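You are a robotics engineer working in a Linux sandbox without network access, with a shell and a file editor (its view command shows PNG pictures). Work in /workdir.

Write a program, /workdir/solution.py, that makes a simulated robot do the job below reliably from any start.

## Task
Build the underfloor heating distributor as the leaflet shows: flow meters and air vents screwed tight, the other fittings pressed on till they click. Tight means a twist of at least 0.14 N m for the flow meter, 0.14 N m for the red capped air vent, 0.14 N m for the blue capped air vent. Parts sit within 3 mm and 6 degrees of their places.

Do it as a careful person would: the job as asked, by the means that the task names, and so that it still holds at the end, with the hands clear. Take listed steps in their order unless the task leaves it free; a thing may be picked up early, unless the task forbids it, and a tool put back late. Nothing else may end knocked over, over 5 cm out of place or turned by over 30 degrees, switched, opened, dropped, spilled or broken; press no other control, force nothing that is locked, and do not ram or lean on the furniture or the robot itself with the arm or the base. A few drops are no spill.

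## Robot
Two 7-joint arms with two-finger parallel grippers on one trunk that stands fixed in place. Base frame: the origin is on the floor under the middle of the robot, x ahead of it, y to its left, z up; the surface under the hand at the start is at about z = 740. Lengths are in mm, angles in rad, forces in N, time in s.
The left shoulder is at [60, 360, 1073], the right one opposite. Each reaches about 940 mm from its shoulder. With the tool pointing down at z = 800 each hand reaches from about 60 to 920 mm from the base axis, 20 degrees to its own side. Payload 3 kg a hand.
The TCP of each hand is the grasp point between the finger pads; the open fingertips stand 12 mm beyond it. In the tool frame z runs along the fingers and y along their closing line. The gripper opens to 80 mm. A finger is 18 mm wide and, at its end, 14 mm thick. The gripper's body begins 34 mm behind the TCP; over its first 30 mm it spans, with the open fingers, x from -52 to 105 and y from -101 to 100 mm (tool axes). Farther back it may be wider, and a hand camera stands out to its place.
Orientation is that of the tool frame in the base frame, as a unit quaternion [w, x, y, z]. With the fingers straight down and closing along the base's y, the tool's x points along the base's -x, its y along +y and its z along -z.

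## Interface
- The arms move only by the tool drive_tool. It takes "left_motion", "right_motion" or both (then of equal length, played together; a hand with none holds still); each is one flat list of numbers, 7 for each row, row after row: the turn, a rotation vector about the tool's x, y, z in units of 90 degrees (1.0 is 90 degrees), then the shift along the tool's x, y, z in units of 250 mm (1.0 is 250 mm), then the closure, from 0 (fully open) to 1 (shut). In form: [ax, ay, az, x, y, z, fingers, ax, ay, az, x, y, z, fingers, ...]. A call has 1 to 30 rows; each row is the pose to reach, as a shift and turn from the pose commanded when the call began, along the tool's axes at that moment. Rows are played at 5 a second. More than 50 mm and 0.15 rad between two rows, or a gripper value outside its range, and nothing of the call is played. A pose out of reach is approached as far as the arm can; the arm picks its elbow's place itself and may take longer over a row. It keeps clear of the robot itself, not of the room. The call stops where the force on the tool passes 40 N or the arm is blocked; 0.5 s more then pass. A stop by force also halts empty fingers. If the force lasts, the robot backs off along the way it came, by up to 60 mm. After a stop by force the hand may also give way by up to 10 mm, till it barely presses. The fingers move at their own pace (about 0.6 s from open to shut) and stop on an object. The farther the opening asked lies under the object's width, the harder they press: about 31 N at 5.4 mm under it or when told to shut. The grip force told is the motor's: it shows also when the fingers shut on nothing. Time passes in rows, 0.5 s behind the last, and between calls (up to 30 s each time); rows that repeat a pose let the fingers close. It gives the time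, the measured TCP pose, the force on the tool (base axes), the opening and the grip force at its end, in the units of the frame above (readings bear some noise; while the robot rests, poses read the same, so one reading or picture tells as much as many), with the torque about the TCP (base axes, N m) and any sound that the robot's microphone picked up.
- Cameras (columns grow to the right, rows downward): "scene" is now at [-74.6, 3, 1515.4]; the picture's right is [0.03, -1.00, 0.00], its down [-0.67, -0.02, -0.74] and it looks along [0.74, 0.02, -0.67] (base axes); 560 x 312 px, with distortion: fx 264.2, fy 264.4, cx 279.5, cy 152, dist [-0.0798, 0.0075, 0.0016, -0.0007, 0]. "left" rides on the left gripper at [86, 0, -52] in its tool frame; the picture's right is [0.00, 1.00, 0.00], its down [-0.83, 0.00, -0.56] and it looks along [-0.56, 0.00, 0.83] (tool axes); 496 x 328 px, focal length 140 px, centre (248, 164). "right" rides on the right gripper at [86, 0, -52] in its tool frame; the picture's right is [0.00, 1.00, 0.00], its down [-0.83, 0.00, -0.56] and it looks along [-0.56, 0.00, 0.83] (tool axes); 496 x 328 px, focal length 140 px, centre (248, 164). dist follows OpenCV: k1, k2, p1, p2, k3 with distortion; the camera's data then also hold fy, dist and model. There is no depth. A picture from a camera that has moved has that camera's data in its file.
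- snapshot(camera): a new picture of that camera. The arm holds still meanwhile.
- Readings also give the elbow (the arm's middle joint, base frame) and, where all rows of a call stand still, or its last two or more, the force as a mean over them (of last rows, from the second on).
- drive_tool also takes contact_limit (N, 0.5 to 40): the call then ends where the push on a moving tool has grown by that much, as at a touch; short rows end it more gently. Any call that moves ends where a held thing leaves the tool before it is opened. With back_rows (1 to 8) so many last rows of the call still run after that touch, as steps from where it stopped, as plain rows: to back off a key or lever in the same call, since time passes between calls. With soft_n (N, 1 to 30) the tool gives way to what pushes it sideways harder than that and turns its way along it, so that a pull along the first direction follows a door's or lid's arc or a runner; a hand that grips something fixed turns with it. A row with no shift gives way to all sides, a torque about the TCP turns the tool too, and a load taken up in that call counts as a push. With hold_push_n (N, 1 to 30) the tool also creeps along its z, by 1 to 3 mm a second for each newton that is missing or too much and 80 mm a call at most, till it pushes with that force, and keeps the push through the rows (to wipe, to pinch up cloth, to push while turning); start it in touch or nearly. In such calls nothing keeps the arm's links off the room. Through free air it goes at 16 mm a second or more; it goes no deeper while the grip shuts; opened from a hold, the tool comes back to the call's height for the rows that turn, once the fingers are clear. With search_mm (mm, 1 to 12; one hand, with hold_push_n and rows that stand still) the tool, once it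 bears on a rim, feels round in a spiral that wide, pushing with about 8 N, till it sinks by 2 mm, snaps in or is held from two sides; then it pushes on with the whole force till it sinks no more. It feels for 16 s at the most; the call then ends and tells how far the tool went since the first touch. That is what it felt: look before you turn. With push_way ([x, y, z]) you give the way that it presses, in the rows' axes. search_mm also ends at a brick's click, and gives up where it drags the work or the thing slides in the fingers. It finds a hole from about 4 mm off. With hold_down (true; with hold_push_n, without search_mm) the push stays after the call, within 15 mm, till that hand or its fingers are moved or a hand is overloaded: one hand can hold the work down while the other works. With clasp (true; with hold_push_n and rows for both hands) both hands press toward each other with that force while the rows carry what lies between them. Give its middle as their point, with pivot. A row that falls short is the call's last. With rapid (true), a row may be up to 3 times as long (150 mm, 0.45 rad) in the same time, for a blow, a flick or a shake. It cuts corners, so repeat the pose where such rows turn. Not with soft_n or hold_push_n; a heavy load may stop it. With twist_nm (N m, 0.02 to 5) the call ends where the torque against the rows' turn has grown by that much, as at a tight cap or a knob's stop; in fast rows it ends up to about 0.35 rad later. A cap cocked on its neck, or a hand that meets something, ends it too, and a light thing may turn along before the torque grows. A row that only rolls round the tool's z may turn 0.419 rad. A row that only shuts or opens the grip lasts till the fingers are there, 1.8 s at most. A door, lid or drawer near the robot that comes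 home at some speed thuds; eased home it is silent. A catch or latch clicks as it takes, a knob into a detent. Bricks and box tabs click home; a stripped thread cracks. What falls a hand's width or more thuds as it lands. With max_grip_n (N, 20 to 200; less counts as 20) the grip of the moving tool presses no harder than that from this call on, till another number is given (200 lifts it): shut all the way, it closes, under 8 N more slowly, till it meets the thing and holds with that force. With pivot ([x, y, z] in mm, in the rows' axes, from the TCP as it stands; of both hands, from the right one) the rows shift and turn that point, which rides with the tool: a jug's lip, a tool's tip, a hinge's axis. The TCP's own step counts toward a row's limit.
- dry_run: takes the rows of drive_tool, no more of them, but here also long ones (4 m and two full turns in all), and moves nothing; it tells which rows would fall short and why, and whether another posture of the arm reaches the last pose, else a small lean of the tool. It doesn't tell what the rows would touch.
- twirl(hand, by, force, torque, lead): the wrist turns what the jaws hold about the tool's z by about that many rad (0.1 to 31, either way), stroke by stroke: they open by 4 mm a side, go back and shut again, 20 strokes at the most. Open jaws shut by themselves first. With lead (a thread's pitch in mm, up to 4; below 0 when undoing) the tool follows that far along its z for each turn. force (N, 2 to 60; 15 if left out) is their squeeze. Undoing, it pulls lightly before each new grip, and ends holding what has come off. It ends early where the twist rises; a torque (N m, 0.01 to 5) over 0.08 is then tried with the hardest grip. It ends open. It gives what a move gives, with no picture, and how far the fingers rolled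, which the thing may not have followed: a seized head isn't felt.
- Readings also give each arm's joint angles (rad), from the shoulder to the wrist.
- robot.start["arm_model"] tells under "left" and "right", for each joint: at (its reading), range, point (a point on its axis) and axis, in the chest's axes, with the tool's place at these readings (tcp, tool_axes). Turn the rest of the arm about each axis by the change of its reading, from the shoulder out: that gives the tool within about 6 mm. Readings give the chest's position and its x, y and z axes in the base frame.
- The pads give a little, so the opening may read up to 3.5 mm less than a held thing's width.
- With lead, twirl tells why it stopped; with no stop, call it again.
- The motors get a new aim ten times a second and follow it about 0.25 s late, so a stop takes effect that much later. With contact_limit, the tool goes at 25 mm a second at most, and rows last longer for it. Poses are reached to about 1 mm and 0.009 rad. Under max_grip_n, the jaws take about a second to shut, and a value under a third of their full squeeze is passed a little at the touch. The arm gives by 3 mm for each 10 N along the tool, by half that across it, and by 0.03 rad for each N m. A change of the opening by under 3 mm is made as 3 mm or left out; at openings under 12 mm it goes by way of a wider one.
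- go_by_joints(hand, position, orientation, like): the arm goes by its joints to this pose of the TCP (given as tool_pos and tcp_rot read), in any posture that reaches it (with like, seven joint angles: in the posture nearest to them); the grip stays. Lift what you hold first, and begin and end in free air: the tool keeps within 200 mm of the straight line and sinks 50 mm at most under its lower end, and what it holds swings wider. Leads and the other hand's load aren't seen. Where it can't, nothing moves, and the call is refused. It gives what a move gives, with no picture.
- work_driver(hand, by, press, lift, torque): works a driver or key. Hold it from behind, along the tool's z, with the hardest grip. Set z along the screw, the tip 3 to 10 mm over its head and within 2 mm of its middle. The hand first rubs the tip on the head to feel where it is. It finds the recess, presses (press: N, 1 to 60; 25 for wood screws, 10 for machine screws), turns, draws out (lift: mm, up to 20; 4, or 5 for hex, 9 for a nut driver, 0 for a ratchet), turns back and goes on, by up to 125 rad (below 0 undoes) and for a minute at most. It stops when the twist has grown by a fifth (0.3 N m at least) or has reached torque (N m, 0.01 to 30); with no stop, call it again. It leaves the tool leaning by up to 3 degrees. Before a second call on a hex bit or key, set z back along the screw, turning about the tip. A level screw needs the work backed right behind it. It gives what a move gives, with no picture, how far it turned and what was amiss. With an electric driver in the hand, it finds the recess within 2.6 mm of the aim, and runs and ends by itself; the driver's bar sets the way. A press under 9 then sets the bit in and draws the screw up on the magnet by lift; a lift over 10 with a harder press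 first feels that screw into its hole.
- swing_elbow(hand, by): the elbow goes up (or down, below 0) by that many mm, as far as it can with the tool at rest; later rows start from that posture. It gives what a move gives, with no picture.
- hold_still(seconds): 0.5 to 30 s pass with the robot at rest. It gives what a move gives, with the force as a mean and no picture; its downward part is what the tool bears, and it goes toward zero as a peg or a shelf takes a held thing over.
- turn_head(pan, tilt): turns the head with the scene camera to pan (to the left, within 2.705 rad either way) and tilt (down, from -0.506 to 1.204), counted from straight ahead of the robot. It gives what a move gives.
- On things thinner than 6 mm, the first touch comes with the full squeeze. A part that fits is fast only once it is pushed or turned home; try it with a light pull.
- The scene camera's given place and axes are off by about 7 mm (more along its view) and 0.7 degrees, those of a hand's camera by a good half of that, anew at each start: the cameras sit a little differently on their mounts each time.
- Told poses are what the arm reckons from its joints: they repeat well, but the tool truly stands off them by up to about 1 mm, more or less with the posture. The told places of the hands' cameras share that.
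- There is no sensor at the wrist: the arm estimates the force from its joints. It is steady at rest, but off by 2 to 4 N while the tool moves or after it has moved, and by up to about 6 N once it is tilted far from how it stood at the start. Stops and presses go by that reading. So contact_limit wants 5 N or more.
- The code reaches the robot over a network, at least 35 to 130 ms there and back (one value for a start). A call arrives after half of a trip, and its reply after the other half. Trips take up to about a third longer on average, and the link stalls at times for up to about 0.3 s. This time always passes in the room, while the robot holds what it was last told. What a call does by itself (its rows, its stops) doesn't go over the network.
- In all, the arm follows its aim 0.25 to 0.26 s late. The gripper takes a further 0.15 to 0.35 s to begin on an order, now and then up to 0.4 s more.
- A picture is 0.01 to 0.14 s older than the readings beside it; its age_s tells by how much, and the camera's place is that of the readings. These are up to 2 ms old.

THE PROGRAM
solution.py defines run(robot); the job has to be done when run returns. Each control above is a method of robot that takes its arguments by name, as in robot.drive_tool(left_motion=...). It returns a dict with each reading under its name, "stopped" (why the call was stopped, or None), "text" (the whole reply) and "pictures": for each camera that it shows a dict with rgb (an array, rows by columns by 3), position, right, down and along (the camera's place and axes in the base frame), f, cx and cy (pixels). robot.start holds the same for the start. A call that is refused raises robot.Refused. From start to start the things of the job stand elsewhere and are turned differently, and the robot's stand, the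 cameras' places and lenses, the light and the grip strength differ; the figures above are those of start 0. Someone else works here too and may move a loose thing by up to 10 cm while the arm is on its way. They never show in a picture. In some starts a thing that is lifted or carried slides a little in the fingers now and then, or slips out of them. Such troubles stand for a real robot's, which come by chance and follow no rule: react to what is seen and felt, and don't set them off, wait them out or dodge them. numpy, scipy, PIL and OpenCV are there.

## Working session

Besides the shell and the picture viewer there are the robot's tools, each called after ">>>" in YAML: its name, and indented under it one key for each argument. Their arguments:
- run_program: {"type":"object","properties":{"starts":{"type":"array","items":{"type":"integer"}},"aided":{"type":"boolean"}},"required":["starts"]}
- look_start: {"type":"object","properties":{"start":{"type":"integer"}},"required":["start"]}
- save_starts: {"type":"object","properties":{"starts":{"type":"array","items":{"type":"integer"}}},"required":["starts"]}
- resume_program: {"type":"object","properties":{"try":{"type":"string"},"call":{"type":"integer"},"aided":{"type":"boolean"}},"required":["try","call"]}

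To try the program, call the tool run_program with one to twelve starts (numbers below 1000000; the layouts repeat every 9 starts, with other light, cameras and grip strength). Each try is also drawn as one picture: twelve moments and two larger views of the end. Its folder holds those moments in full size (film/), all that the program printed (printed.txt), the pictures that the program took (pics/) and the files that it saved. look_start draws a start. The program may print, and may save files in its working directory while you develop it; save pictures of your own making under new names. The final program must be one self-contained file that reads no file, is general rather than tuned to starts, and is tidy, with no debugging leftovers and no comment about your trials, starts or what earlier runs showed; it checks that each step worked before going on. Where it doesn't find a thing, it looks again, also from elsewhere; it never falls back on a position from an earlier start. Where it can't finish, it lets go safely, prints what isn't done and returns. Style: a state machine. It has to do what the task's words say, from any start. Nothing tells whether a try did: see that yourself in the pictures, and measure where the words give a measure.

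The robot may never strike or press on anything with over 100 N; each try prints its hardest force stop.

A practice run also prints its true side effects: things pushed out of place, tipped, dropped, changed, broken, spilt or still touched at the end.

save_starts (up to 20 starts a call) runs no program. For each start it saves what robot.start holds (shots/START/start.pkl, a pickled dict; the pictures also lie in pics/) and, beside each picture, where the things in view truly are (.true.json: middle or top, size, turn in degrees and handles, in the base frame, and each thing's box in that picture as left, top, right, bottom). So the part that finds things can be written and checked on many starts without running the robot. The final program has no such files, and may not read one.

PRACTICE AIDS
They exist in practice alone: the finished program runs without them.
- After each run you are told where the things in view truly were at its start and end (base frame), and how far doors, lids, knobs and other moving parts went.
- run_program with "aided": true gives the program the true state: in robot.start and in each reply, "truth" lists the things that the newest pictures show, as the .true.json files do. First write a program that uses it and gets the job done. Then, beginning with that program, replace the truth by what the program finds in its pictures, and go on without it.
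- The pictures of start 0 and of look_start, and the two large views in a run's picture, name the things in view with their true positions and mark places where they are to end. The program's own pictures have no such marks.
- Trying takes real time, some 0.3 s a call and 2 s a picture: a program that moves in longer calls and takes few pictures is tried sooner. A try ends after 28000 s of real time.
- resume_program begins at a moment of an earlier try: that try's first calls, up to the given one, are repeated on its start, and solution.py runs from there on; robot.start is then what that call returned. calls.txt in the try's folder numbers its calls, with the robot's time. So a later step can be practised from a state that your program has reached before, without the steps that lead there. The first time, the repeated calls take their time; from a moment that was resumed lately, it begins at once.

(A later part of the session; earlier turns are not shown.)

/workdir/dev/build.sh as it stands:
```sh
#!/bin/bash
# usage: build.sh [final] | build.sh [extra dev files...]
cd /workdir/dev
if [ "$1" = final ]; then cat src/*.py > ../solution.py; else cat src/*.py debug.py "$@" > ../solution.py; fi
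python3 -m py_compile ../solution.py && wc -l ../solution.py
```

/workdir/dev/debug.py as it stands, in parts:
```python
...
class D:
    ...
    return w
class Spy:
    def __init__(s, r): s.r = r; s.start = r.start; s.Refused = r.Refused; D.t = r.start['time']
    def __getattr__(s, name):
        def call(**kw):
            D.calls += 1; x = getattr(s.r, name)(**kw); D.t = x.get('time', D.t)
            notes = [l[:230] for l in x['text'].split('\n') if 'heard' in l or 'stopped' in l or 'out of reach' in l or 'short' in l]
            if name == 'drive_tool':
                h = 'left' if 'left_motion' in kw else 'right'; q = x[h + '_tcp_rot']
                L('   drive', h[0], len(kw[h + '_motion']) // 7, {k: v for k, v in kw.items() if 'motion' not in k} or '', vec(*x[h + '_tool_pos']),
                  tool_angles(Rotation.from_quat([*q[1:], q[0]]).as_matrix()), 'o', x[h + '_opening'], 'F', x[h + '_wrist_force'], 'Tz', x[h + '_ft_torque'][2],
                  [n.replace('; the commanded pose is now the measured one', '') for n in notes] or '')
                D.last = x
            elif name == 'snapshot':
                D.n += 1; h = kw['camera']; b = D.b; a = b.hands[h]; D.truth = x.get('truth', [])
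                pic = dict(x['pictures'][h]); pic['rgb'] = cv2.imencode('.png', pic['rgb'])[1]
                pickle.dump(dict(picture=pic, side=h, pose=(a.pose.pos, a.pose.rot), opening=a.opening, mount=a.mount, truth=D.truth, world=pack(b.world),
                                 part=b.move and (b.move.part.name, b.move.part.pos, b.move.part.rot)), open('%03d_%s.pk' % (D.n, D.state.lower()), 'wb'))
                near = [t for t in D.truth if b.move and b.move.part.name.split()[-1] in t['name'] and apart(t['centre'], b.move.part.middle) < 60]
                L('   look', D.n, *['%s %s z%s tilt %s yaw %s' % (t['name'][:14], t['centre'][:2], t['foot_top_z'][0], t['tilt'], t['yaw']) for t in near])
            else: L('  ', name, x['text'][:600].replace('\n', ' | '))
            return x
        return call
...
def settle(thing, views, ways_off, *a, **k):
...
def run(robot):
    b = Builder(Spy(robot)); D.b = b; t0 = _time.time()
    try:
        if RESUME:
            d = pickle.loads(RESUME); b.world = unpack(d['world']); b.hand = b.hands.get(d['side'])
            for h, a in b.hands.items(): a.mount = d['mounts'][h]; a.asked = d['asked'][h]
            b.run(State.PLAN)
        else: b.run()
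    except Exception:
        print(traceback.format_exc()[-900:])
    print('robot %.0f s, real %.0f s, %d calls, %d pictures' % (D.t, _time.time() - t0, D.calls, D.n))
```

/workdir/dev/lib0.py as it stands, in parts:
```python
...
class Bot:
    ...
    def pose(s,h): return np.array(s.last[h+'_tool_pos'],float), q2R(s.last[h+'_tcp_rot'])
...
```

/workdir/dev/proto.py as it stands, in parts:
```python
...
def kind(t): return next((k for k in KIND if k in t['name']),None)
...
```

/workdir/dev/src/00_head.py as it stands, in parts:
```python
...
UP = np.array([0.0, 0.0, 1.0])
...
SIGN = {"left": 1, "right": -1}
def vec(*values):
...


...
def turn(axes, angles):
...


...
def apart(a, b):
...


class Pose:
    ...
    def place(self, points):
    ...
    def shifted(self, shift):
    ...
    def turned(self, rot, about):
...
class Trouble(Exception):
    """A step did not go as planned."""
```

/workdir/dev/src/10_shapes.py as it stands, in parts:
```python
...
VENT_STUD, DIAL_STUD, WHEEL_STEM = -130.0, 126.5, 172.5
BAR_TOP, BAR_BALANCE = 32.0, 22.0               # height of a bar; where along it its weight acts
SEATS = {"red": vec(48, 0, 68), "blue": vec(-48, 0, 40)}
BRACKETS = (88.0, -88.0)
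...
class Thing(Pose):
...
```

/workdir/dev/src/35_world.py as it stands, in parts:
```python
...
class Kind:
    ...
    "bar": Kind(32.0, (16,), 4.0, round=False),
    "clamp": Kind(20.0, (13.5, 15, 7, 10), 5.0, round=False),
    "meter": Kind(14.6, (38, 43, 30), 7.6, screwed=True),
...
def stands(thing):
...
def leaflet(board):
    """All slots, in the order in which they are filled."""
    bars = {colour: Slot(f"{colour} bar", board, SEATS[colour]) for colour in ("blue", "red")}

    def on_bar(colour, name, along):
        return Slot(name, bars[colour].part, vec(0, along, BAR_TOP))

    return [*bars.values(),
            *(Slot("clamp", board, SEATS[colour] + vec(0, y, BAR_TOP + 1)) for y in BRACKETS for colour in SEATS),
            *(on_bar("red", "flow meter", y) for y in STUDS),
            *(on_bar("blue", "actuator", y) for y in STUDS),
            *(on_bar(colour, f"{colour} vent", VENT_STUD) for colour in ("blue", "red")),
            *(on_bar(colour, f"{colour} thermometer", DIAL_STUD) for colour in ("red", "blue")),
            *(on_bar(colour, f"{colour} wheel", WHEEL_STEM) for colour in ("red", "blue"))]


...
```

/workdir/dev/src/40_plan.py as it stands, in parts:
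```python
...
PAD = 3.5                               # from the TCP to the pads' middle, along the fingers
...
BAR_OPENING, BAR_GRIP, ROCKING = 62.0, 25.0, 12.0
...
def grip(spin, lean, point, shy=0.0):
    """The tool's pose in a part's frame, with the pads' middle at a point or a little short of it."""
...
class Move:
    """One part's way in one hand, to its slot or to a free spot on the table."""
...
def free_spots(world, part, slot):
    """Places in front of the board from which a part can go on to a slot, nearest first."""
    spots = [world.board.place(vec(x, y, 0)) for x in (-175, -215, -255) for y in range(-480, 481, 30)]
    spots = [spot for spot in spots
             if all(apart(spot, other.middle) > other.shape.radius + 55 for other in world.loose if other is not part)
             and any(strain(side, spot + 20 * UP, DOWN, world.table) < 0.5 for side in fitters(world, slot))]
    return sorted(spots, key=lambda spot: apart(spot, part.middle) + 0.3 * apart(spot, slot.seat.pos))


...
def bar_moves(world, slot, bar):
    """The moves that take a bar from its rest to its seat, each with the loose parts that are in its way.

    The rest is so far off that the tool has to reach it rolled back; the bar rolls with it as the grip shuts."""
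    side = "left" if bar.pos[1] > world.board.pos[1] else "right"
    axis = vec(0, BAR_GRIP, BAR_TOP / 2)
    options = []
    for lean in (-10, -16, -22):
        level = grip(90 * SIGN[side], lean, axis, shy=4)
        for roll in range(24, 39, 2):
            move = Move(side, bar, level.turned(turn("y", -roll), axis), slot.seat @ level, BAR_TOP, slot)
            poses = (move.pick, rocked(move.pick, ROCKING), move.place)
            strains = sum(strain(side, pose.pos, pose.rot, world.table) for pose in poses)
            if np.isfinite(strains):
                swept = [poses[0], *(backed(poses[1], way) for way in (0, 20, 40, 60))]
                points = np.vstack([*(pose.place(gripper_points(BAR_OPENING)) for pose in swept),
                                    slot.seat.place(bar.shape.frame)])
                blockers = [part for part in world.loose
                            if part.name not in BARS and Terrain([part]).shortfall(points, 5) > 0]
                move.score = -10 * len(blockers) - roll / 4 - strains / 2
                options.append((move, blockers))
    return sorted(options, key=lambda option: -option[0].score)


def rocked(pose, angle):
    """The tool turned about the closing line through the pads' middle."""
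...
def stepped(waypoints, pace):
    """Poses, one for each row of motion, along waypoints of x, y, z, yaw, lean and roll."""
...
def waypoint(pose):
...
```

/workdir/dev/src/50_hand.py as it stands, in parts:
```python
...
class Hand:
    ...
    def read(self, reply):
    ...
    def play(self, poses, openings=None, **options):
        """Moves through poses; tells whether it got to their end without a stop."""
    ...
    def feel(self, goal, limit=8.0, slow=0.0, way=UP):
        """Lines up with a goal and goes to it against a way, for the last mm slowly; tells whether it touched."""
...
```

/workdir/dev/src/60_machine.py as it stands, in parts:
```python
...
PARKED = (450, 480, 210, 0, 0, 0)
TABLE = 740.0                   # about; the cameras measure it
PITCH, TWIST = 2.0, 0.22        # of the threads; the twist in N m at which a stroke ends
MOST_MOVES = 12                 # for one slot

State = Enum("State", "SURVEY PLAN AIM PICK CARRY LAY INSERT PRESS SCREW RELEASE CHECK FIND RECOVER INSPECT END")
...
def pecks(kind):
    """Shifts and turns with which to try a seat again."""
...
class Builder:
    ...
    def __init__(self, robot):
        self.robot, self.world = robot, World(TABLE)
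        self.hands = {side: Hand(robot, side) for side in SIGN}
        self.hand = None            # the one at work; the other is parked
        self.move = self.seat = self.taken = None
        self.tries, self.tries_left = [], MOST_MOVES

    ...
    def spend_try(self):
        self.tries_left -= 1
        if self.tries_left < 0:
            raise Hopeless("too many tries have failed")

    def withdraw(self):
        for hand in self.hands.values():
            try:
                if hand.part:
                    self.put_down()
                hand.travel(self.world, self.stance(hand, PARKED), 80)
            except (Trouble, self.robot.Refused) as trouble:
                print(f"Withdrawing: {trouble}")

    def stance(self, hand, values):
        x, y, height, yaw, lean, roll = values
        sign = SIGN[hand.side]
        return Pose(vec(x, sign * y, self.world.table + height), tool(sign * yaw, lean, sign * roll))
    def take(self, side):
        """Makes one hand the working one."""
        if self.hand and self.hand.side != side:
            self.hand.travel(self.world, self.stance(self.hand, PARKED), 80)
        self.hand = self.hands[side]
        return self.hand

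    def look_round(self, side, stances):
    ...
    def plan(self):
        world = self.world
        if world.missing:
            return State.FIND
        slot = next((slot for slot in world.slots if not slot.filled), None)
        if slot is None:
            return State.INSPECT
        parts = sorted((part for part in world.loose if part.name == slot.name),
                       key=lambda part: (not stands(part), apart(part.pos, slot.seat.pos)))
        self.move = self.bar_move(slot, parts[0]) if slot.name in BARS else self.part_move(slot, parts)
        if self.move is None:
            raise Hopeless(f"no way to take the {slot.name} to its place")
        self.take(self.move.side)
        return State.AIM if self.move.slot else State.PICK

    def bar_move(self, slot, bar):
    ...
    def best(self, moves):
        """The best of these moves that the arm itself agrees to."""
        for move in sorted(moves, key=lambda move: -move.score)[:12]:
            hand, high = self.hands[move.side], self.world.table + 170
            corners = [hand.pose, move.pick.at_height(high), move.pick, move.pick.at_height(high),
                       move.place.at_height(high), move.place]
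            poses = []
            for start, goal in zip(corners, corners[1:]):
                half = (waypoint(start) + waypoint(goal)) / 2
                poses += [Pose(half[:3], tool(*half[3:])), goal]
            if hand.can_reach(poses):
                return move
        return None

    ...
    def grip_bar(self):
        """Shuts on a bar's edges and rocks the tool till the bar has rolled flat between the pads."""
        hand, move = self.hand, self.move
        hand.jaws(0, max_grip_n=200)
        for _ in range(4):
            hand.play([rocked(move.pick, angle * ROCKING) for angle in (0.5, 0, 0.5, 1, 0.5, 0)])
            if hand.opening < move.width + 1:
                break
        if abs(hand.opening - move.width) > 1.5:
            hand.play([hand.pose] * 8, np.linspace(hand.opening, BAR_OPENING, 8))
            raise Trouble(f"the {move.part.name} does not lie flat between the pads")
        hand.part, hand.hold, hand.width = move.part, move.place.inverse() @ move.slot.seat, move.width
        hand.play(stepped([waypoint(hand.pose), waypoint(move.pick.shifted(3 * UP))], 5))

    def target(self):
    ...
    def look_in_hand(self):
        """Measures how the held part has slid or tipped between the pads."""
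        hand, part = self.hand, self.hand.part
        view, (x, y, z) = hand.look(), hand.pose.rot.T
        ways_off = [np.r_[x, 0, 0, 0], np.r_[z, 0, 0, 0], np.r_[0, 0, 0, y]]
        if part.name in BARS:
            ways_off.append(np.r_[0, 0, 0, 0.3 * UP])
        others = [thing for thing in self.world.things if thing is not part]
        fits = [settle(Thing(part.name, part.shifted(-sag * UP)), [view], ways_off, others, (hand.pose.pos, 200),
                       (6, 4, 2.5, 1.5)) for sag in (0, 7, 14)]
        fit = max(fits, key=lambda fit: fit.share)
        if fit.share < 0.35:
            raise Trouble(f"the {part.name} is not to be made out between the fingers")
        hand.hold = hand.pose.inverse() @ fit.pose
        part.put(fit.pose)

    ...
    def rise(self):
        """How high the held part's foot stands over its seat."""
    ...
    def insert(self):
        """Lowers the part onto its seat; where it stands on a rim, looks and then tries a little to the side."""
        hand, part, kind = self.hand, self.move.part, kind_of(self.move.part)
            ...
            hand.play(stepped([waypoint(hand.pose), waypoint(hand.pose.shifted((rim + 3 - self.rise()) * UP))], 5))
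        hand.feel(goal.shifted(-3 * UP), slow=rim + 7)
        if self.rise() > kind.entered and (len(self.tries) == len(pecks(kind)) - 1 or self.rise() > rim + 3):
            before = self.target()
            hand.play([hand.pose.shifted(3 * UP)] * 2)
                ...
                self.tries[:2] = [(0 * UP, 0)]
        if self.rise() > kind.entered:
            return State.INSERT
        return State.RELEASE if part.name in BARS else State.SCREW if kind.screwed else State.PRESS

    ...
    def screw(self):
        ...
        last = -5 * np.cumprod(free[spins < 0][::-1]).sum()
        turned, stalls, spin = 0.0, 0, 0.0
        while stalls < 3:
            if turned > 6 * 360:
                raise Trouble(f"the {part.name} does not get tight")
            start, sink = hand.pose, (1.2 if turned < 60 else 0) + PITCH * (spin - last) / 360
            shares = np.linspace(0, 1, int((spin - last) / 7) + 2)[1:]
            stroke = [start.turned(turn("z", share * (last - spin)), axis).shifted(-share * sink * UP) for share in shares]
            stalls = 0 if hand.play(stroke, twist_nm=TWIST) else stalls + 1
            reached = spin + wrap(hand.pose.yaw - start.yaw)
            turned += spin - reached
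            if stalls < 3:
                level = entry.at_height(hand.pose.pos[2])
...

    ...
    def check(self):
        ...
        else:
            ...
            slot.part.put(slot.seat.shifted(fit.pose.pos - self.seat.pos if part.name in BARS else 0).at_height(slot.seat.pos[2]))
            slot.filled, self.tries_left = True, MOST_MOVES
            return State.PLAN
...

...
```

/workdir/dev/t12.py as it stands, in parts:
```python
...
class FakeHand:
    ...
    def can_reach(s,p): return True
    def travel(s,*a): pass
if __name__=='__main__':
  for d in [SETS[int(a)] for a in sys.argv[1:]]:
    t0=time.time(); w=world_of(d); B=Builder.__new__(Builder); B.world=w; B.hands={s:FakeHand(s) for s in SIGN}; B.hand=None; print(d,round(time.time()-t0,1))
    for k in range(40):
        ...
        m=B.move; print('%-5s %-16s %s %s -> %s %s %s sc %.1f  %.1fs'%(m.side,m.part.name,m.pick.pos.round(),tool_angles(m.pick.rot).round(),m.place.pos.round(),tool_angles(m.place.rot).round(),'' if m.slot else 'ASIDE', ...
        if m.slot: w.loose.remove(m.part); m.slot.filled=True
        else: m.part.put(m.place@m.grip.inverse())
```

```bash
cd /workdir; sed -n '376,456p' runs/025_start0/log.txt | cut -c1-240; cd runs/025_start0; ls | wc -l; python3 - <<'E'
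import glob,os
for f in glob.glob('[0-9]*_*.pk'):
    if int(f.split('_')[0])>71: os.remove(f)
for f in glob.glob('plan_*.pk'):
    if int(f[5:-3])>300: os.remove(f)
E
ls pics | wc -l; ls pics | sort -n | awk -F_ '$1+0>100' | sed 's/^/pics\//' | xargs rm -f; du -sh .
```

```text
  374.0 c222 PLAN     MOVE right flow meter [542.4  34.3 739.9] tilt 0.0 yaw 104.9 pick [540.9  33.4 785.9][29.9 30.   0. ] place [804.2 -25.3 885.9][30. 30.  0.] slot score 5.9
  374.0 c222 PLAN     -> AIM cpu 0.3
  376.9 c223 AIM         drive r 10  [781.5  13.3 885.5] [29.6 30.  -0. ] o 60.2 F [-1.1, -0.2, -0.1] Tz 0.09 
  376.9 c224 AIM         look 67 flow meter [543.0, 34.0] z740.0 tilt 0 yaw -122.0
  378.6 c225 AIM         drive r 5  [805.1 -25.3 886.4] [30. 30.  0.] o 60.2 F [-1.3, 1.1, 0.4] Tz -0.17 
  378.6 c226 AIM         look 68 flow meter [543.0, 34.0] z740.0 tilt 0 yaw -122.0
  378.6 c226 AIM            fit red bar [806.4 -24.4 807.8] tilt 0.0 yaw 0.0 moved [ 0.6  0.  -0.1] n 251 share 0.97 2
  378.6 c226 AIM      -> PICK cpu 0.1
  381.7 c227 PICK        drive r 12  [540.1  32.9 828.6] [30.  30.   0.1] o 28.2 F [0.6, 1.4, -0.1] Tz -0.05 
  381.7 c228 PICK        look 69 flow meter [543.0, 34.0] z740.0 tilt 0 yaw -122.0
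  381.7 c228 PICK           fit flow meter [542.4  34.  739.9] tilt 0.0 yaw 104.9 moved [-0.  -0.3  0. ] n 126 share 0.80 1
  384.7 c229 PICK        drive r 6 {'contact_limit': 8.0} [541.6  32.9 786. ] [30.  30.   0.1] o 28.2 F [0.5, 1.2, 1.2] Tz 0.04 
  384.7 c230 PICK        look 70 flow meter [543.0, 34.0] z740.0 tilt 0 yaw -122.0
  384.7 c230 PICK           fit flow meter [542.7  34.2 739.9] tilt 0.0 yaw 104.9 moved [0.3 0.3 0. ] n 126 share 0.75 1
  384.7 c230 PICK           fit flow meter [542.8  34.3 739.7] tilt 0.0 yaw 104.9 moved [ 0.4  0.3 -0.2] n 252 share 0.79 2
  386.1 c231 PICK        drive r 2 {'max_grip_n': 200} [541.6  32.9 786.1] [30.  30.   0.1] o 14.4 F [0.3, 1.2, 1.1] Tz 0.03 
  386.1 c231 PICK     hold [21.7  0.  41. ] planned [21.5 -0.  40.7]
  386.1 c231 PICK     -> CARRY cpu 0.2
  389.7 c232 CARRY       drive r 15  [804.4 -25.  913.6] [30.2 30.  -0.3] o 14.4 F [0.3, 0.3, 0.0] Tz -0.05 
  389.7 c232 CARRY    -> INSERT cpu 0.0
  392.8 c233 INSERT      drive r 12 {'contact_limit': 8.0} [804.5 -25.  891.9] [30.2 30.2 -0.2] o 14.3 F [-0.6, 0.7, 1.8] Tz 0.12 ["stopped in row 11 (right hand): the force on the tool changed by as much as was asked; the commanded pose no
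  392.8 c233 INSERT   rise 5.7 off [-0.4  0.2] tries 16
  392.8 c233 INSERT   -> SCREW cpu 0.0
  395.2 c234 SCREW       drive r 9 {'twist_nm': 0.22} [804.8 -23.9 891.6] [-29.9  30.1  -0.2] o 14.3 F [-0.9, -1.7, 2.1] Tz 0.04 
  400.5 c235 SCREW       drive r 19  [805.7 -26.2 890.4] [90.1 30.2 -0.2] o 23.3 F [-2.0, -0.9, -1.7] Tz -0.37 
  402.1 c236 SCREW       drive r 3 {'max_grip_n': 200} [805.8 -25.4 890.7] [90.6 30.3 -0.1] o 14.4 F [-2.7, 0.7, 0.5] Tz -0.1 
  407.0 c237 SCREW       drive r 18 {'twist_nm': 0.22} [805.6 -23.7 889.9] [-29.6  30.4  -0.1] o 14.4 F [1.2, 0.3, 0.2] Tz -0.09 
  412.3 c238 SCREW       drive r 19  [806.5 -26.  890.5] [90.  30.2 -0.2] o 23.4 F [-1.9, -0.5, -0.4] Tz -0.06 
  413.8 c239 SCREW       drive r 3 {'max_grip_n': 200} [806.2 -25.9 890.7] [90.5 30.3 -0.2] o 14.3 F [-2.0, -0.2, -1.0] Tz -0.17 
  418.0 c240 SCREW       drive r 18 {'twist_nm': 0.22} [804.6 -23.7 889.9] [-29.7  30.4  -0.2] o 14.3 F [0.5, 0.4, -0.1] Tz -0.02 
  422.6 c241 SCREW       drive r 19  [805.8 -25.6 889. ] [90.4 30.3 -0. ] o 23.3 F [-1.5, -0.6, -0.7] Tz -0.12 
  424.2 c242 SCREW       drive r 3 {'max_grip_n': 200} [806.6 -26.7 891.3] [89.8 30.3 -0.1] o 14.3 F [-3.5, -1.7, 0.3] Tz -0.1 
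  428.4 c243 SCREW       drive r 18 {'twist_nm': 0.22} [803.6 -23.3 890.2] [-30.3  30.7  -0.1] o 14.3 F [3.2, -0.7, -0.2] Tz 0.01 
  433.1 c244 SCREW       drive r 19  [805.4 -25.8 889.4] [90.4 30.3  0.1] o 24.3 F [-1.1, -0.5, -1.0] Tz -0.14 
  434.6 c245 SCREW       drive r 3 {'max_grip_n': 200} [806.  -25.7 890.8] [90.  30.3 -0.4] o 14.3 F [-0.8, 0.6, -1.0] Tz -0.12 
  438.8 c246 SCREW       drive r 18 {'twist_nm': 0.22} [805.6 -23.6 890.3] [-30.1  30.3  -0.5] o 14.3 F [-0.3, -1.3, 0.1] Tz 0.0 
  443.3 c247 SCREW       drive r 19  [805.8 -25.8 889.7] [90.6 30.2 -0.7] o 23.3 F [-2.0, 0.4, -0.6] Tz -0.25 
  444.9 c248 SCREW       drive r 3 {'max_grip_n': 200} [805.7 -25.3 890.7] [90.1 30.2 -0. ] o 14.3 F [-3.4, 0.7, -1.4] Tz -0.09 
  449.0 c249 SCREW       drive r 18 {'twist_nm': 0.22} [805.7 -24.4 890.3] [-30.1  30.2  -0.2] o 14.3 F [0.4, -1.3, -0.1] Tz -0.24 
  453.8 c250 SCREW       drive r 19  [806.1 -25.3 889.4] [90.7 30.7 -0.1] o 23.3 F [-0.7, 0.7, -0.6] Tz -0.12 
  455.3 c251 SCREW       drive r 3 {'max_grip_n': 200} [806.3 -26.7 890.6] [90.1 30.3 -0.1] o 14.3 F [-2.7, -1.2, -0.5] Tz -0.18 
  459.5 c252 SCREW       drive r 18 {'twist_nm': 0.22} [804.5 -23.4 890.1] [-30.2  30.3  -0.2] o 14.3 F [0.7, -0.9, 1.0] Tz -0.01 
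  464.1 c253 SCREW       drive r 19  [804.9 -25.2 890.4] [90.7 30.1 -0.3] o 23.3 F [-1.2, 0.5, -0.3] Tz -0.05 
  465.4 c254 SCREW       drive r 3 {'max_grip_n': 200} [806.3 -25.5 890.2] [90.  30.1 -0.1] o 14.3 F [-3.0, -0.4, -0.2] Tz -0.24 
  469.6 c255 SCREW       drive r 18 {'twist_nm': 0.22} [805.  -24.7 889.2] [-30.4  30.4  -0.2] o 14.3 F [0.5, 1.7, 1.9] Tz -0.08 
  474.3 c256 SCREW       drive r 19  [806.1 -26.3 888.8] [90.5 30.5 -0.1] o 23.3 F [-1.6, -1.6, -0.8] Tz -0.23 
  475.9 c257 SCREW       drive r 3 {'max_grip_n': 200} [806.3 -25.4 890.1] [89.9 30.5 -0.1] o 14.4 F [-1.0, 0.1, -0.9] Tz -0.2 
  480.2 c258 SCREW       drive r 18 {'twist_nm': 0.22} [805.3 -25.1 889.3] [-29.9  30.6  -0.5] o 14.4 F [0.8, -1.4, 1.1] Tz -0.03 
  484.9 c259 SCREW       drive r 19  [805.6 -25.5 888.6] [90.1 30.3 -0.1] o 23.4 F [-1.0, -0.1, -0.7] Tz -0.09 
  486.3 c260 SCREW       drive r 3 {'max_grip_n': 200} [806.3 -25.5 889.7] [90.3 30.3 -0.7] o 14.4 F [-1.8, -0.3, -0.7] Tz -0.11 
  488.9 c261 SCREW       drive r 18 {'twist_nm': 0.22} [805.4 -24.9 889.6] [31.6 30.3 -0.5] o 14.4 F [-1.2, 1.5, 0.0] Tz -0.23 ['stopped in row 11 (right hand): the torque grew by the amount asked']
  491.8 c262 SCREW       drive r 10  [805.4 -26.8 889.2] [90.4 30.1 -0. ] o 23.4 F [-2.8, -0.3, -0.5] Tz -0.15 
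  493.4 c263 SCREW       drive r 3 {'max_grip_n': 200} [806.3 -25.6 889.6] [90.  30.1 -0.2] o 14.4 F [-1.7, -2.2, -1.4] Tz -0.08 
  496.2 c264 SCREW       drive r 18 {'twist_nm': 0.22} [806.1 -24.8 889.6] [41.2 30.4 -0.2] o 14.0 F [0.1, 1.5, -0.2] Tz -0.16 ['stopped in row 8 (right hand): the torque grew by the amount asked']
  499.0 c265 SCREW       drive r 8  [805.6 -25.8 889.6] [90.5 30.2 -0.1] o 24.1 F [-1.0, -0.3, -0.5] Tz -0.14 
  500.5 c266 SCREW       drive r 3 {'max_grip_n': 200} [806.1 -26.  890.1] [89.9 30.2 -0.3] o 14.8 F [-0.7, 0.1, -0.8] Tz -0.32 
  501.6 c267 SCREW       drive r 18 {'twist_nm': 0.22} [805.9 -24.6 890. ] [80.1 30.2 -0.1] o 14.2 F [-1.1, -0.1, 1.1] Tz -0.32 ['stopped in row 3 (right hand): the torque grew by the amount asked']
  501.6 c267 SCREW    rise 3.8
  501.6 c267 SCREW    -> RELEASE cpu 0.2
  502.8 c268 RELEASE     drive r 2  [806.  -25.5 890. ] [80.3 30.1 -0.1] o 24.2 F [-1.3, -1.3, -1.2] Tz -0.11 
  504.2 c269 RELEASE     drive r 4  [806.  -25.3 930.9] [80.3 30.1 -0.1] o 24.2 F [-1.2, -1.6, -0.9] Tz -0.26 
  504.2 c269 RELEASE  -> CHECK cpu 0.0
  504.2 c270 CHECK       look 71 flow meter [806.0, -26.0] z840.0 tilt 0 yaw -119.0
  504.2 c270 CHECK          fit flow meter [806.4 -24.4 839.6] tilt 0.0 yaw 0.0 moved [ 0.   0.  -0.2] n 123 share 0.75 1
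  504.2 c270 CHECK    -> PLAN cpu 0.0
  504.2 c271 PLAN        dry_run left hand would fall short: row 8, 9, 10 (row 8: the arm would meet the other arm; short by 37.0 mm and 0.0 rad; no clear posture reaches the last pose from here; it does with the tool turned by [-0.471, -0.
  504.2 c272 PLAN        dry_run left hand would fall short: row 8, 9, 10 (row 8: the arm would meet the other arm; short by 25.0 mm and 0.017 rad; no clear posture reaches the last pose from here; it does with the tool turned by [-0.471, -
  504.2 c273 PLAN        dry_run left hand would fall short: row 8, 9, 10 (row 8: the arm would meet the other arm; short by 25.0 mm and 0.052 rad; no clear posture reaches the last pose from here; it does with the tool turned by [-0.471, -
  504.2 c274 PLAN        dry_run left hand would fall short: row 8, 9, 10 (row 8: the arm would meet the other arm; short by 72.0 mm and 0.14 rad; no clear posture reaches the last pose from here; it does with the tool turned by [-0.454, 0.
  504.2 c275 PLAN        dry_run left hand would fall short: row 8, 9, 10 (row 8: the arm would meet the other arm; short by 25.0 mm and 0.07 rad; no clear posture reaches the last pose from here; it does with the tool turned by [-0.471, -0
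  504.2 c276 PLAN        dry_run left hand would fall short: row 8, 9, 10 (row 8: the arm would meet the other arm; short by 65.0 mm and 0.192 rad; no clear posture reaches the last pose from here; it does with the tool turned by [-0.454, 0
  504.2 c277 PLAN        dry_run left hand would fall short: row 8, 9, 10 (row 8: the arm would meet the other arm; short by 23.0 mm and 0.087 rad; no clear posture reaches the last pose from here; it does with the tool turned by [-0.471, -
  504.2 c278 PLAN        dry_run left hand would fall short: row 8, 9, 10 (row 8: the arm would meet the other arm; short by 61.0 mm and 0.227 rad; no clear posture reaches the last pose from here; it does with the tool turned by [-0.454, 0
  504.2 c279 PLAN        dry_run left hand would fall short: row 8, 9, 10 (row 8: the arm would meet the other arm; short by 57.0 mm and 0.262 rad; no clear posture reaches the last pose from here; it does with the tool turned by [-0.454, 0
  504.2 c280 PLAN        dry_run left hand would fall short: row 8, 9, 10 (row 8: the arm would meet the other arm; short by 30.0 mm and 0.0 rad; no clear posture reaches the last pose from here; it does with the tool turned by [-0.471, -0.
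  504.2 c281 PLAN        dry_run left hand would fall short: row 8, 9, 10 (row 8: the arm would meet the other arm; short by 31.0 mm and 0.017 rad; no clear posture reaches the last pose from here; it does with the tool turned by [-0.471, -
  504.2 c282 PLAN        dry_run left hand would fall short: row 8, 9, 10 (row 8: the arm would meet the other arm; short by 30.0 mm and 0.035 rad; no clear posture reaches the last pose from here; it does with the tool turned by [-0.471, -
  504.2 c283 PLAN        dry_run every row is in reach
  509.2 c284 PLAN        drive r 17  [ 450.1 -481.1  948.4] [0.  0.2 0. ] o 79.8 F [0.4, 0.1, -1.4] Tz -0.14 
  509.2 c284 PLAN     MOVE left flow meter [727.8 215.  739.9] tilt 0.0 yaw 57.3 pick [727.8 215.  786.4][-62.7  -0.    0. ] place [582.6 215.3 786.4][-60.  -0.   0.] ASIDE score 9.7
  509.2 c284 PLAN     -> PICK cpu 0.2
4590
6898
34M	.
```

```bash
cd /workdir; cat dev/e12.py | head -90; cat runs/024_start8/printed.txt | cut -c1-230 | head -70
```

```text
def stretch(h,p,R):
    sh=vec(60,360*SIGN[h],1073); d=p-207*R[:,2]-sh; a=d@R[:,2]
    return np.hypot(np.sqrt(d@d-a*a)-88,a)
def run(robot):
    H={h:Hand(robot,h) for h in SIGN}; things=[]
    def note(T):
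        for t in T:
            if 'leaflet' not in t['name'] and not any(u['name']==t['name'] and apart(u['centre'],t['centre'])<15 for u in things): things.append(t)
    for h,a in H.items():
        s=SIGN[h]
        for x,y,z,yaw,lean,roll in SURVEY[1:3]:
            a.move(vec(x,s*y,z),tool(s*yaw,lean,s*roll)); note(a.snap('survey'))
        a.move(vec(480,s*450,950),DOWN)
    yb=[t for t in things if 'red banded' in t['name']][0]['centre'][1]-282.5
    fixed=[(758,yb,0,97,124,0,752),(710,yb,0,28,98,0,820),(806,yb,0,28,98,0,848)]
    spots={h:[vec(x,yb+SIGN[h]*y,0) for x in (520,460) for y in (180,250,320,390,460)] for h in SIGN}
    def shift(a,t):
        k=kind(t); hg,w,top=KIND[k]; h=a.h
        for tr in range(3):
            obs=[obstacle(u) for u in things if u is not t and apart(u['centre'],t['centre'])<330]+fixed; G=gripper_points(w+14); best=None
            for lean in (0,8,15,22):
                for yaw in ([wrap(t['yaw']+90,180)] if k=='clamp' else range(-90,91,15)):
                    R=tool(yaw,lean); p=flat(t['centre'])+(740+hg)*UP-3.5*R[:,2]
                    if not (reachable(h,p,R) and reachable(h,flat(p)+900*UP,R)): continue
                    c=min(clearance(G@R.T+p,obs),8)
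                    if best is None or c>best[0]: best=c,p,R
            if best is None or best[0]<2: return False
            _,p,R=best; a.move(flat(a.p)+900*UP); a.move(flat(p)+900*UP,R,w=w+14); a.move(flat(p)+(740+top+35)*UP,R)
            a.move(p,R,step=10,contact_limit=8)
            T=[u for u in a.snap('down') if u['name']==t['name'] and not any(v is not t and v['name']==u['name'] and apart(v['centre'],u['centre'])<15 for v in things)]
            if T:
                u=min(T,key=lambda u:apart(u['centre'],t['centre']))
                if apart(u['centre'],t['centre'])>2: print('moved',t['name']); t.update(u); continue
            a.jaws(0); q=spots[h].pop(0)+p[2]*UP
            for z,st in ((p+75*UP,25),(q+75*UP,40),(q+15*UP,20),(q,5)):
                a.move(z,R,step=st,**({'contact_limit':8} if st==5 else {}))
                if a.o<5: print('LOST',t['name']); break
            a.jaws(w+14); a.move(flat(a.p)+900*UP); t['centre']=[q[0],q[1],t['centre'][2]]; return True
    for h,name,seat in (('left','red banded',vec(806,yb,824)),('right','blue banded',vec(710,yb,796))):
        a=H[h]; s=SIGN[h]; t=[t for t in things if name in t['name']][0]; c=vec(*t['centre'])+vec(0,3,4); best=None
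        def T(tag=''):
            u=[u for u in a.snap('bar') if name in u['name']][0]
            print('  ',tag,'o',a.o,'rel',vec(*u['centre'])-a.p,'tilt',u['tilt'],'yaw',u['yaw'],a.last[h+'_wrist_force']); return u
        for lam in (10,16,22):
            for th in range(24,38,2):
                G=lambda l:turn('y',-th)@turn('x',-s*l)@tool(s*90); R=G(lam); R1=turn('x',-s*lam)@tool(s*90)
                if max(stretch(h,c-3.5*R[:,2],G(l)) for l in (lam,lam-12))<715 and stretch(h,seat+vec(0,25,0)-3.5*R1[:,2],R1)<715:
                    if best is None or th<best[0]: best=th,lam
        if best is None: print('unreachable',name); best=36,22
        th,lam=best; R=G(lam-12); p=c-3.5*R[:,2]; R1=turn('x',-s*lam)@tool(s*90); print(name,best)
        P=np.vstack([gripper_points(60)@G(l).T+p-d*R[:,2] for l,d in ((lam,0),(lam-12,0),(lam-12,30),(lam-12,60))])
        def blocks(u):
            x,y,z=u['centre']
            return clearance(P[P[:,2]>745],[obstacle(u)],0)<6 or (abs(x-seat[0])<50 and -190<y-yb<235 and u['foot_top_z'][1]>seat[2]-30)
        todo=[u for u in things if kind(u) and blocks(u)]; print('clear',len(todo))
        for k in range(2):
            for u in list(todo):
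                b=H['left' if u['centre'][1]>yb else 'right']
                if shift(b,u): todo.remove(u)
                if b is not a: b.move(vec(480,SIGN[b.h]*450,950),DOWN)
        if todo: print('blocked'); continue
        a.move(vec(760,p[1],930),R,w=60); a.move(p-70*R[:,2],R); T('hover'); a.move(p-20*R[:,2],R); a.move(p,R,step=8,contact_limit=8); a.play([(a.p,a.R,0)]*4)
        R0=a.R
        for k in range(4):
            R0=G(lam-12) ; a.play([(p,G(lam-12+d),0) for d in ((6,12,6,0,6,12) if k==0 else (6,0,6,12,6,0,6,12))])
            if a.o<33: break
        T('rocked %d'%k)
        if a.o>33: a.play([(a.p,a.R,w) for w in (34,37,40,43,46,50,60)]); a.move(a.p-70*R[:,2],R); a.move(vec(480,s*450,950),DOWN); continue
        R=G(lam); a.move(vec(915,a.p[1],850),R,step=12); T('lifted')
        ok=a.o>30
        if ok: a.move(vec(800,a.p[1],seat[2]+70),R1,step=25); u=T('level'); ok=a.o>30
        if ok: a.move(seat+vec(0,25,70),R1,step=30); u=T('above'); ok=a.o>30
        if ok:
            for k in range(2):
                a.move(a.p+seat+vec(0,22.5,42)-vec(*u['centre']),turn('z',-wrap(u['yaw'],180))@a.R,step=10); u=T('near')
            q=a.p.copy(); Rq=a.R
            for dx,dy in ((0,0),(1.2,0),(-1.2,0),(0,1.5),(0,-1.5),(1.2,1.5),(-1.2,1.5),(1.2,-1.5),(-1.2,-1.5)):
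                a.move(q+vec(dx,dy,-8),Rq,step=5); a.move(q+vec(dx,dy,-52),Rq,step=4,contact_limit=10); print('   peck',dx,dy,a.p-q,a.last[h+'_wrist_force'])
                if q[2]-a.p[2]>42: break
            a.jaws(52); u=T('seated'); print(u['centre'],yb)
        else: print('BAR LOST'); a.jaws(60)
        a.move(flat(a.p)+950*UP); a.move(vec(480,s*450,950),DOWN)
red banded (30, 22)
clear 3
   hover o 60.0 rel [ 36.1 -15.2 -66.4] tilt 0 yaw -90.0 [-0.3, -1.8, -2.3]
  ! 78.1 [928.8 263.1 786.4] 32.0 ['stopped in row 6 (left hand): the held thing left the tool; the commanded pose is now the measured one']
   rocked 0 o 32.0 rel [ 1.2 -4.1 -2.4] tilt 30 yaw -91.0 [1.3, -0.5, -0.8]
   lifted o 32.0 rel [ 0.8 -3.8 -1.2] tilt 30 yaw -93.0 [-1.0, 0.5, -7.1]
   level o 32.0 rel [ 0.3 -3.6 -2.1] tilt 5 yaw -90.0 [-0.4, -0.5, -8.7]
   above o 32.0 rel [ 0.1 -4.3 -2.6] tilt 5 yaw -90.0 [0.0, 0.5, -8.0]
  ! 87.1 [805.4   3.2 885.5] 32.0 ['left hand out of reach, approached as far as the arm can: row 5 (row 5: joint 7 at its end (1 is at the shoulder); short']
   near o 32.0 rel [ 2.6 -4.2 -1.5] tilt 6 yaw -56.0 [0.1, 0.7, -7.9]
  ! 89.1 [803.8   4.6 882.5] 32.0 ['left hand out of reach, approached as far as the arm can: row 7 (row 7: the arm is stretched; short by 2.0 mm and 0.157 ']
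   near o 32.0 rel [-0.8 -4.6 -1.5] tilt 6 yaw -98.0 [-1.0, 1.6, -7.9]
   peck 0 0 [  0.2  -1.  -19.6] [-0.8, 1.5, -5.9]
   peck 1.2 0 [  1.5   1.3 -18.8] [-1.4, 0.5, -5.5]
   peck -1.2 0 [ -1.2   1.6 -20. ] [-1.9, 0.5, -6.2]
   peck 0 1.5 [  0.    1.2 -19.5] [-1.0, 0.4, -5.6]
   peck 0 -1.5 [ -0.4  -1.1 -19.3] [0.5, -0.3, -4.6]
   peck 1.2 1.5 [  0.6   2.  -19.2] [-1.4, -0.2, -5.0]
   peck -1.2 1.5 [ -1.    0.7 -19.4] [-3.3, 1.0, -5.2]
   peck 1.2 -1.5 [  1.2  -1.2 -19.3] [-0.4, -0.7, -4.0]
   peck -1.2 -1.5 [ -1.   -2.  -19.2] [0.1, -0.9, -6.5]
   seated o 52.2 rel [-4.7 -3.9 -6.5] tilt 21 yaw -99.0 [-2.9, -0.3, -2.7]
[798.0, -1.0, 857.0] -23.5
blue banded (28, 16)
clear 2
   hover o 60.0 rel [ 34.7   3.  -68.1] tilt 0 yaw -90.0 [1.6, -0.7, 0.0]
   rocked 0 o 32.0 rel [ 3.1 -2.8 -5. ] tilt 28 yaw -89.0 [1.1, -1.8, 5.2]
   lifted o 32.0 rel [ 3.1 -2.8 -4.9] tilt 28 yaw -90.0 [-0.1, -2.3, -9.0]
   level o 36.4 rel [ 0.4 -0.3 -5.4] tilt 2 yaw -106.0 [11.7, -1.9, -7.9]
   above o 32.0 rel [ 0.  -5.4 -2.3] tilt 4 yaw -86.0 [1.9, -3.4, -5.7]
  ! 182.9 [693.2  -4.1 841.9] 52.8 ['stopped in row 12 (right hand): the force on the tool passed its limit at 44 N (the readings are from after the stop); t']
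   near o 52.8 rel [  4.8 -12.9  -3.9] tilt 11 yaw -60.0 [-6.9, -10.2, -3.3]
  ! 185.2 [682.2 -12.2 840.3] 51.4 ['stopped in row 4 (right hand): the force on the tool passed its limit at 57 N (the readings are from after the stop); th']
   near o 51.4 rel [  6.8 -12.8  -5.3] tilt 13 yaw -54.0 [-10.5, -14.1, -3.1]
   peck 0 0 [-1.8 -2.8 -9.1] [-8.7, -8.5, -1.8]
   peck 1.2 0 [-1.2 -3.4 -9.4] [-8.1, -9.2, -1.7]
   peck -1.2 0 [ -2.7  -4.  -10.3] [-7.9, -9.5, -3.1]
   peck 0 1.5 [ -1.6  -2.1 -10.2] [-7.9, -7.1, -1.4]
   peck 0 -1.5 [ -3.1  -3.9 -11.4] [-9.2, -9.0, -3.7]
   peck 1.2 1.5 [ -1.2  -1.2 -10.7] [-10.6, -8.6, -2.7]
   peck -1.2 1.5 [ -2.9  -2.3 -11.4] [-9.2, -8.2, -5.3]
   peck 1.2 -1.5 [ -2.3  -3.  -11.1] [-8.7, -7.3, -0.7]
   peck -1.2 -1.5 [ -3.4  -4.3 -12.1] [-9.2, -6.6, -3.1]
   seated o 51.8 rel [ -0.1 -13.6 -25.2] tilt 35 yaw -57.0 [0.8, -2.9, 2.2]
[680.0, -28.0, 805.0] -23.5
```

```bash
cd /workdir/dev && python3 - <<'E'
import re
def sub(fn, old, new, count=1):
    s=open(fn).read(); assert s.count(old)>=1,(fn,old); 
    if count==1: assert s.count(old)==1,(fn,old,s.count(old))
    open(fn,'w').write(s.replace(old,new))
# hard caps in the dev wrapper
sub('debug.py',"class Spy:","class Stop(BaseException): pass\nD.began = _time.time(); D.most_calls, D.most_time = 1400, 3600\nclass Spy:")
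sub('debug.py',"            D.calls += 1; x =","            if D.calls > D.most_calls or _time.time() - D.began > D.most_time: raise Stop()\n            D.calls += 1; x =")
sub('debug.py',"    except Exception:\n","    except Stop:\n        print('STOPPED BY CAP in', D.state)\n    except Exception:\n")
sub('debug.py',"""notes = [l[:230] for l in x['text'].split('\\n') if""","""notes = [l.split('; the commanded')[0][:150] for l in x['text'].split('\\n') if""")
M='src/60_machine.py'
sub(M,"""PITCH, TWIST = 2.0, 0.22        # of the threads; the twist in N m at which a stroke ends
MOST_MOVES = 12                 # for one slot
""","""PITCH, TURNS = 2.0, 3.0         # of the threads
TWIST = 0.22                    # N m; a stroke that meets this much has found its part tight
SLOT_TRIES, ALL_TRIES = 16, 50  # setbacks and moves aside that one slot and the whole job may take
""")
sub(M,"self.tries, self.tries_left = [], MOST_MOVES","self.tries, self.slot_tries, self.all_tries = [], 0, 0")
sub(M,"""        self.tries_left -= 1
        if self.tries_left < 0:
""","""        self.slot_tries, self.all_tries = self.slot_tries + 1, self.all_tries + 1
        if self.slot_tries > SLOT_TRIES or self.all_tries > ALL_TRIES:
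""")
sub(M,"slot.filled, self.tries_left = True, MOST_MOVES","slot.filled, self.slot_tries = True, 0")
sub(M,"""        if self.hand and self.hand.side != side:
            self.hand.travel(self.world, self.stance(self.hand, PARKED), 80)
        self.hand = self.hands[side]
        return self.hand
""","""        for hand in self.hands.values():
            if hand.side != side:
                self.park(hand)
        self.hand = self.hands[side]
        return self.hand

    def park(self, hand):
        goal = self.stance(hand, PARKED)
        if apart(hand.pose.pos, goal.pos) > 20:
            hand.travel(self.world, goal, 80)
""")
sub(M,"                hand.travel(self.world, self.stance(hand, PARKED), 80)\n            except","                self.park(hand)\n            except")
sub(M,"""        if world.missing:
            return State.FIND
        slot = next(""","""        if world.missing:
            self.spend_try()
            return State.FIND
        slot = next(""")
sub(M,"""        self.take(self.move.side)
        return State.AIM if self.move.slot else State.PICK
""","""        if self.move.slot:
            return State.AIM
        self.spend_try()
        return State.PICK
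""")
sub(M,"hand, high = self.hands[move.side], self.world.table + 170","hand, high = self.take(move.side), self.world.table + 170")
sub(M,"""        if world.missing:
            return State.FIND
        if is_bar:""","""        if world.missing:
            return State.PLAN
        if is_bar:""")
sub(M,"""        for _ in range(4):
            hand.play([rocked(move.pick, angle * ROCKING) for angle in (0.5, 0, 0.5, 1, 0.5, 0)])
""","""        for _ in range(5):
            pick = move.pick.shifted(hand.pose.place(PAD * UP) - move.pick.place(PAD * UP))
            hand.play([rocked(pick, angle * ROCKING) for angle in (0.5, 0, 0.5, 1, 0.5, 0)])
""")
sub(M,"""        hand.play(stepped([waypoint(hand.pose), waypoint(move.pick.shifted(3 * UP))], 5))
""","""        lifted = Pose(hand.pose.pos + vec(-3, 0, 3), move.pick.rot)
        hand.play(stepped([waypoint(hand.pose), waypoint(lifted)], 5))
""")
sub(M,"""        fits = [settle(Thing(part.name, part.shifted(-sag * UP)), [view], ways_off, others, (hand.pose.pos, 200),
                       (6, 4, 2.5, 1.5)) for sag in (0, 7, 14)]
        fit = max(fits, key=lambda fit: fit.share)
""","""
        def settled(pose, reaches):
            return settle(Thing(part.name, pose), [view], ways_off, others, (hand.pose.pos, 200), reaches)

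        shifts = (0 * z, -7 * z, 7 * z, 14 * z, 9 * x, -9 * x)
        fit = max((settled(part.shifted(shift), (6, 4, 2.5)) for shift in shifts), key=lambda fit: fit.share)
        fit = settled(fit.pose, (4, 2.5, 2.5, 1.5, 1.5))
""")
sub(M,"""        hand.feel(goal.shifted(-3 * UP), slow=rim + 7)
        if self.rise() > kind.entered and (len(self.tries) == len(pecks(kind)) - 1 or self.rise() > rim + 3):
""","""        touched = hand.feel(goal.shifted(-6 * UP), slow=rim + 10)
        entered = touched and self.rise() < kind.entered
        if not entered and (len(self.tries) == len(pecks(kind)) - 1 or not 0 < self.rise() < rim + 3):
""")
sub(M,"""        if self.rise() > kind.entered:
            return State.INSERT""","""        if not entered:
            return State.INSERT""")
sub(M,"""        turned, stalls, spin = 0.0, 0, 0.0
        while stalls < 3:
            if turned > 6 * 360:
                raise Trouble(f"the {part.name} does not get tight")
""","""        turned, stalls, spin = 0.0, 0, 0.0
        if first - last < 15:
            raise Trouble(f"there is no room to turn the {part.name}")
        while stalls < 3 and turned < (TURNS + 2) * 360:
""")
sub(M,"""            stalls = 0 if hand.play(stroke, twist_nm=TWIST) else stalls + 1
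""","""            limit = {"twist_nm": TWIST} if turned > (TURNS - 0.2) * 360 else {}
            stalls = 0 if hand.play(stroke, **limit) else stalls + 1
""")
sub(M,"""            turned += spin - reached
            if stalls < 3:""","""            turned += max(spin - reached, 10)
            if stalls < 3:""")
P='src/40_plan.py'
sub(P,"""        level = grip(90 * SIGN[side], lean, axis, shy=4)
        for roll in range(24, 39, 2):
            move = Move(side, bar, level.turned(turn("y", -roll), axis), slot.seat @ level, BAR_TOP, slot)
""","""        level = grip(90 * SIGN[side], lean, axis)
        for roll in range(24, 39, 2):
            rolled = level.turned(turn("y", -roll), axis).shifted(vec(-3, 0, 0))
            move = Move(side, bar, rolled, slot.seat @ level, BAR_TOP, slot)
""")
sub(P,"""    spots = [spot for spot in spots
             if all(""","""    spots = [spot for spot in spots
             if (apart(spot, part.pos) > 50 or not stands(part))
             and all(""")
sub('src/35_world.py',"vec(0, y, BAR_TOP + 1)) for y in BRACKETS","vec(0, y, BAR_TOP)) for y in BRACKETS")
sub('src/35_world.py','"clamp": Kind(20.0, (13.5, 15, 7, 10), 5.0,','"clamp": Kind(20.0, (13.5, 15, 7, 10), 5.5,')
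sub('src/10_shapes.py',"BAR_TOP, BAR_BALANCE = 32.0, 22.0               # height of a bar; where along it its weight acts","BAR_TOP = 32.0")
E
sed -i 's/    def travel(s,\*a): pass/    def travel(s,*a): pass/; s/B.hand=None;/B.hand=None; B.slot_tries=B.all_tries=0;/; s/if m.slot: w.loose.remove(m.part); m.slot.filled=True/if m.slot: w.loose.remove(m.part); m.slot.filled=True; B.slot_tries=0/' t12.py
./build.sh; time python3 t12.py 2 2>&1 | tail -32
```

```text
1662 ../solution.py
/workdir/runs/022_start3 0.0
right actuator         [ 832. -208.  775.] [38. 15.  0.] -> [ 582. -136.  775.] [45. 15. -0.] ASIDE sc 9.4  1.0s
right actuator         [ 822. -140.  775.] [-1. 15.  0.] -> [582. -45. 775.] [ 0. 15.  0.] ASIDE sc 9.4  0.5s
left  red vent         [821. 216. 774.] [-76.  15.   0.] -> [582. 166. 774.] [-60.  15.  -0.] ASIDE sc 6.8  0.6s
left  flow meter       [779. 283. 781.] [-29.  -0.   0.] -> [583. 255. 781.] [-30.  -0.   0.] ASIDE sc 9.9  0.7s
right blue bar         [ 925. -167.  784.] [-77. -18.  36.] -> [710.  98. 799.] [-90. -22.   0.]  sc -13.3  0.6s
left  red bar          [925. 361. 784.] [ 82. -14. -29.] -> [806. 101. 827.] [ 90. -16.  -0.]  sc -10.0  0.7s
left  clamp            [619. 510. 758.] [-39.   5.   0.] -> [805. 163. 858.] [ 0.  5. -0.]  sc 5.3  0.2s
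right clamp            [ 586. -233.  756.] [-21.  -5.  -0.] -> [710. -13. 828.] [ 0. -5.  0.]  sc 3.6  0.1s
right clamp            [ 671. -272.  758.] [154.  15.   0.] -> [805. -13. 858.] [ 0. 15. -0.]  sc -0.6  0.0s
left  clamp            [604. 346. 757.] [ -6. -30.  -0.] -> [544. 344. 757.] [-30. -30.   0.] ASIDE sc 6.8  0.0s
left  clamp            [543. 345. 756.] [-30.  -0.   0.] -> [710. 163. 828.] [ 0. -0.  0.]  sc 3.7  0.0s
left  flow meter       [582. 255. 781.] [-15.  20.   0.] -> [805.  75. 881.] [-15.  20.   0.]  sc 6.3  0.2s
left  flow meter       [858. 425. 786.] [-19.  20.   0.] -> [805.  27. 886.] [-15.  20.   0.]  sc 3.1  0.1s
left  flow meter       [856. 495. 781.] [-7. 20.  0.] -> [805. 124. 881.] [-45.  20.   0.]  sc 4.7  0.1s
left  actuator         [583. -45. 775.] [-15.  -0.   0.] -> [710.  75. 847.] [-15.  -0.   0.]  sc 8.2  0.3s
right actuator         [ 583. -135.  775.] [60. -0.  0.] -> [710.  27. 847.] [60. -0.  0.]  sc 7.9  0.2s
right actuator         [ 763. -113.  780.] [79. 15. -0.] -> [709. 122. 852.] [45. 15.  0.]  sc 4.4  0.0s
right blue vent        [ 692. -183.  774.] [25. -0.  0.] -> [710. -55. 846.] [30. -0.  0.]  sc 8.4  0.1s
right red vent         [582. 165. 774.] [15. 10.  0.] -> [805. -55. 874.] [15. 10. -0.]  sc 5.2  0.1s
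left  red thermometer  [699. 393. 758.] [-51.  -0.   0.] -> [806. 201. 858.] [-75.  -0.   0.]  sc 7.1  0.1s
right blue thermometer [ 757. -225.  762.] [59. 25.  0.] -> [709. 200. 834.] [60. 25.  0.]  sc 1.4  0.1s
right red wheel        [ 799. -303.  758.] [26. -0.  0.] -> [ 583. -165.  758.] [30. -0.  0.] ASIDE sc 9.9  0.2s
left  red wheel        [ 583. -165.  758.] [-45.  -0.   0.] -> [806. 247. 858.] [-45.  -0.   0.]  sc 5.2  0.1s
left  blue wheel       [802. 416. 758.] [-47.  -0.   0.] -> [710. 247. 830.] [-45.  -0.   0.]  sc 7.9  0.1s
real	0m6.489s
user	0m6.421s
sys	0m0.175s
```

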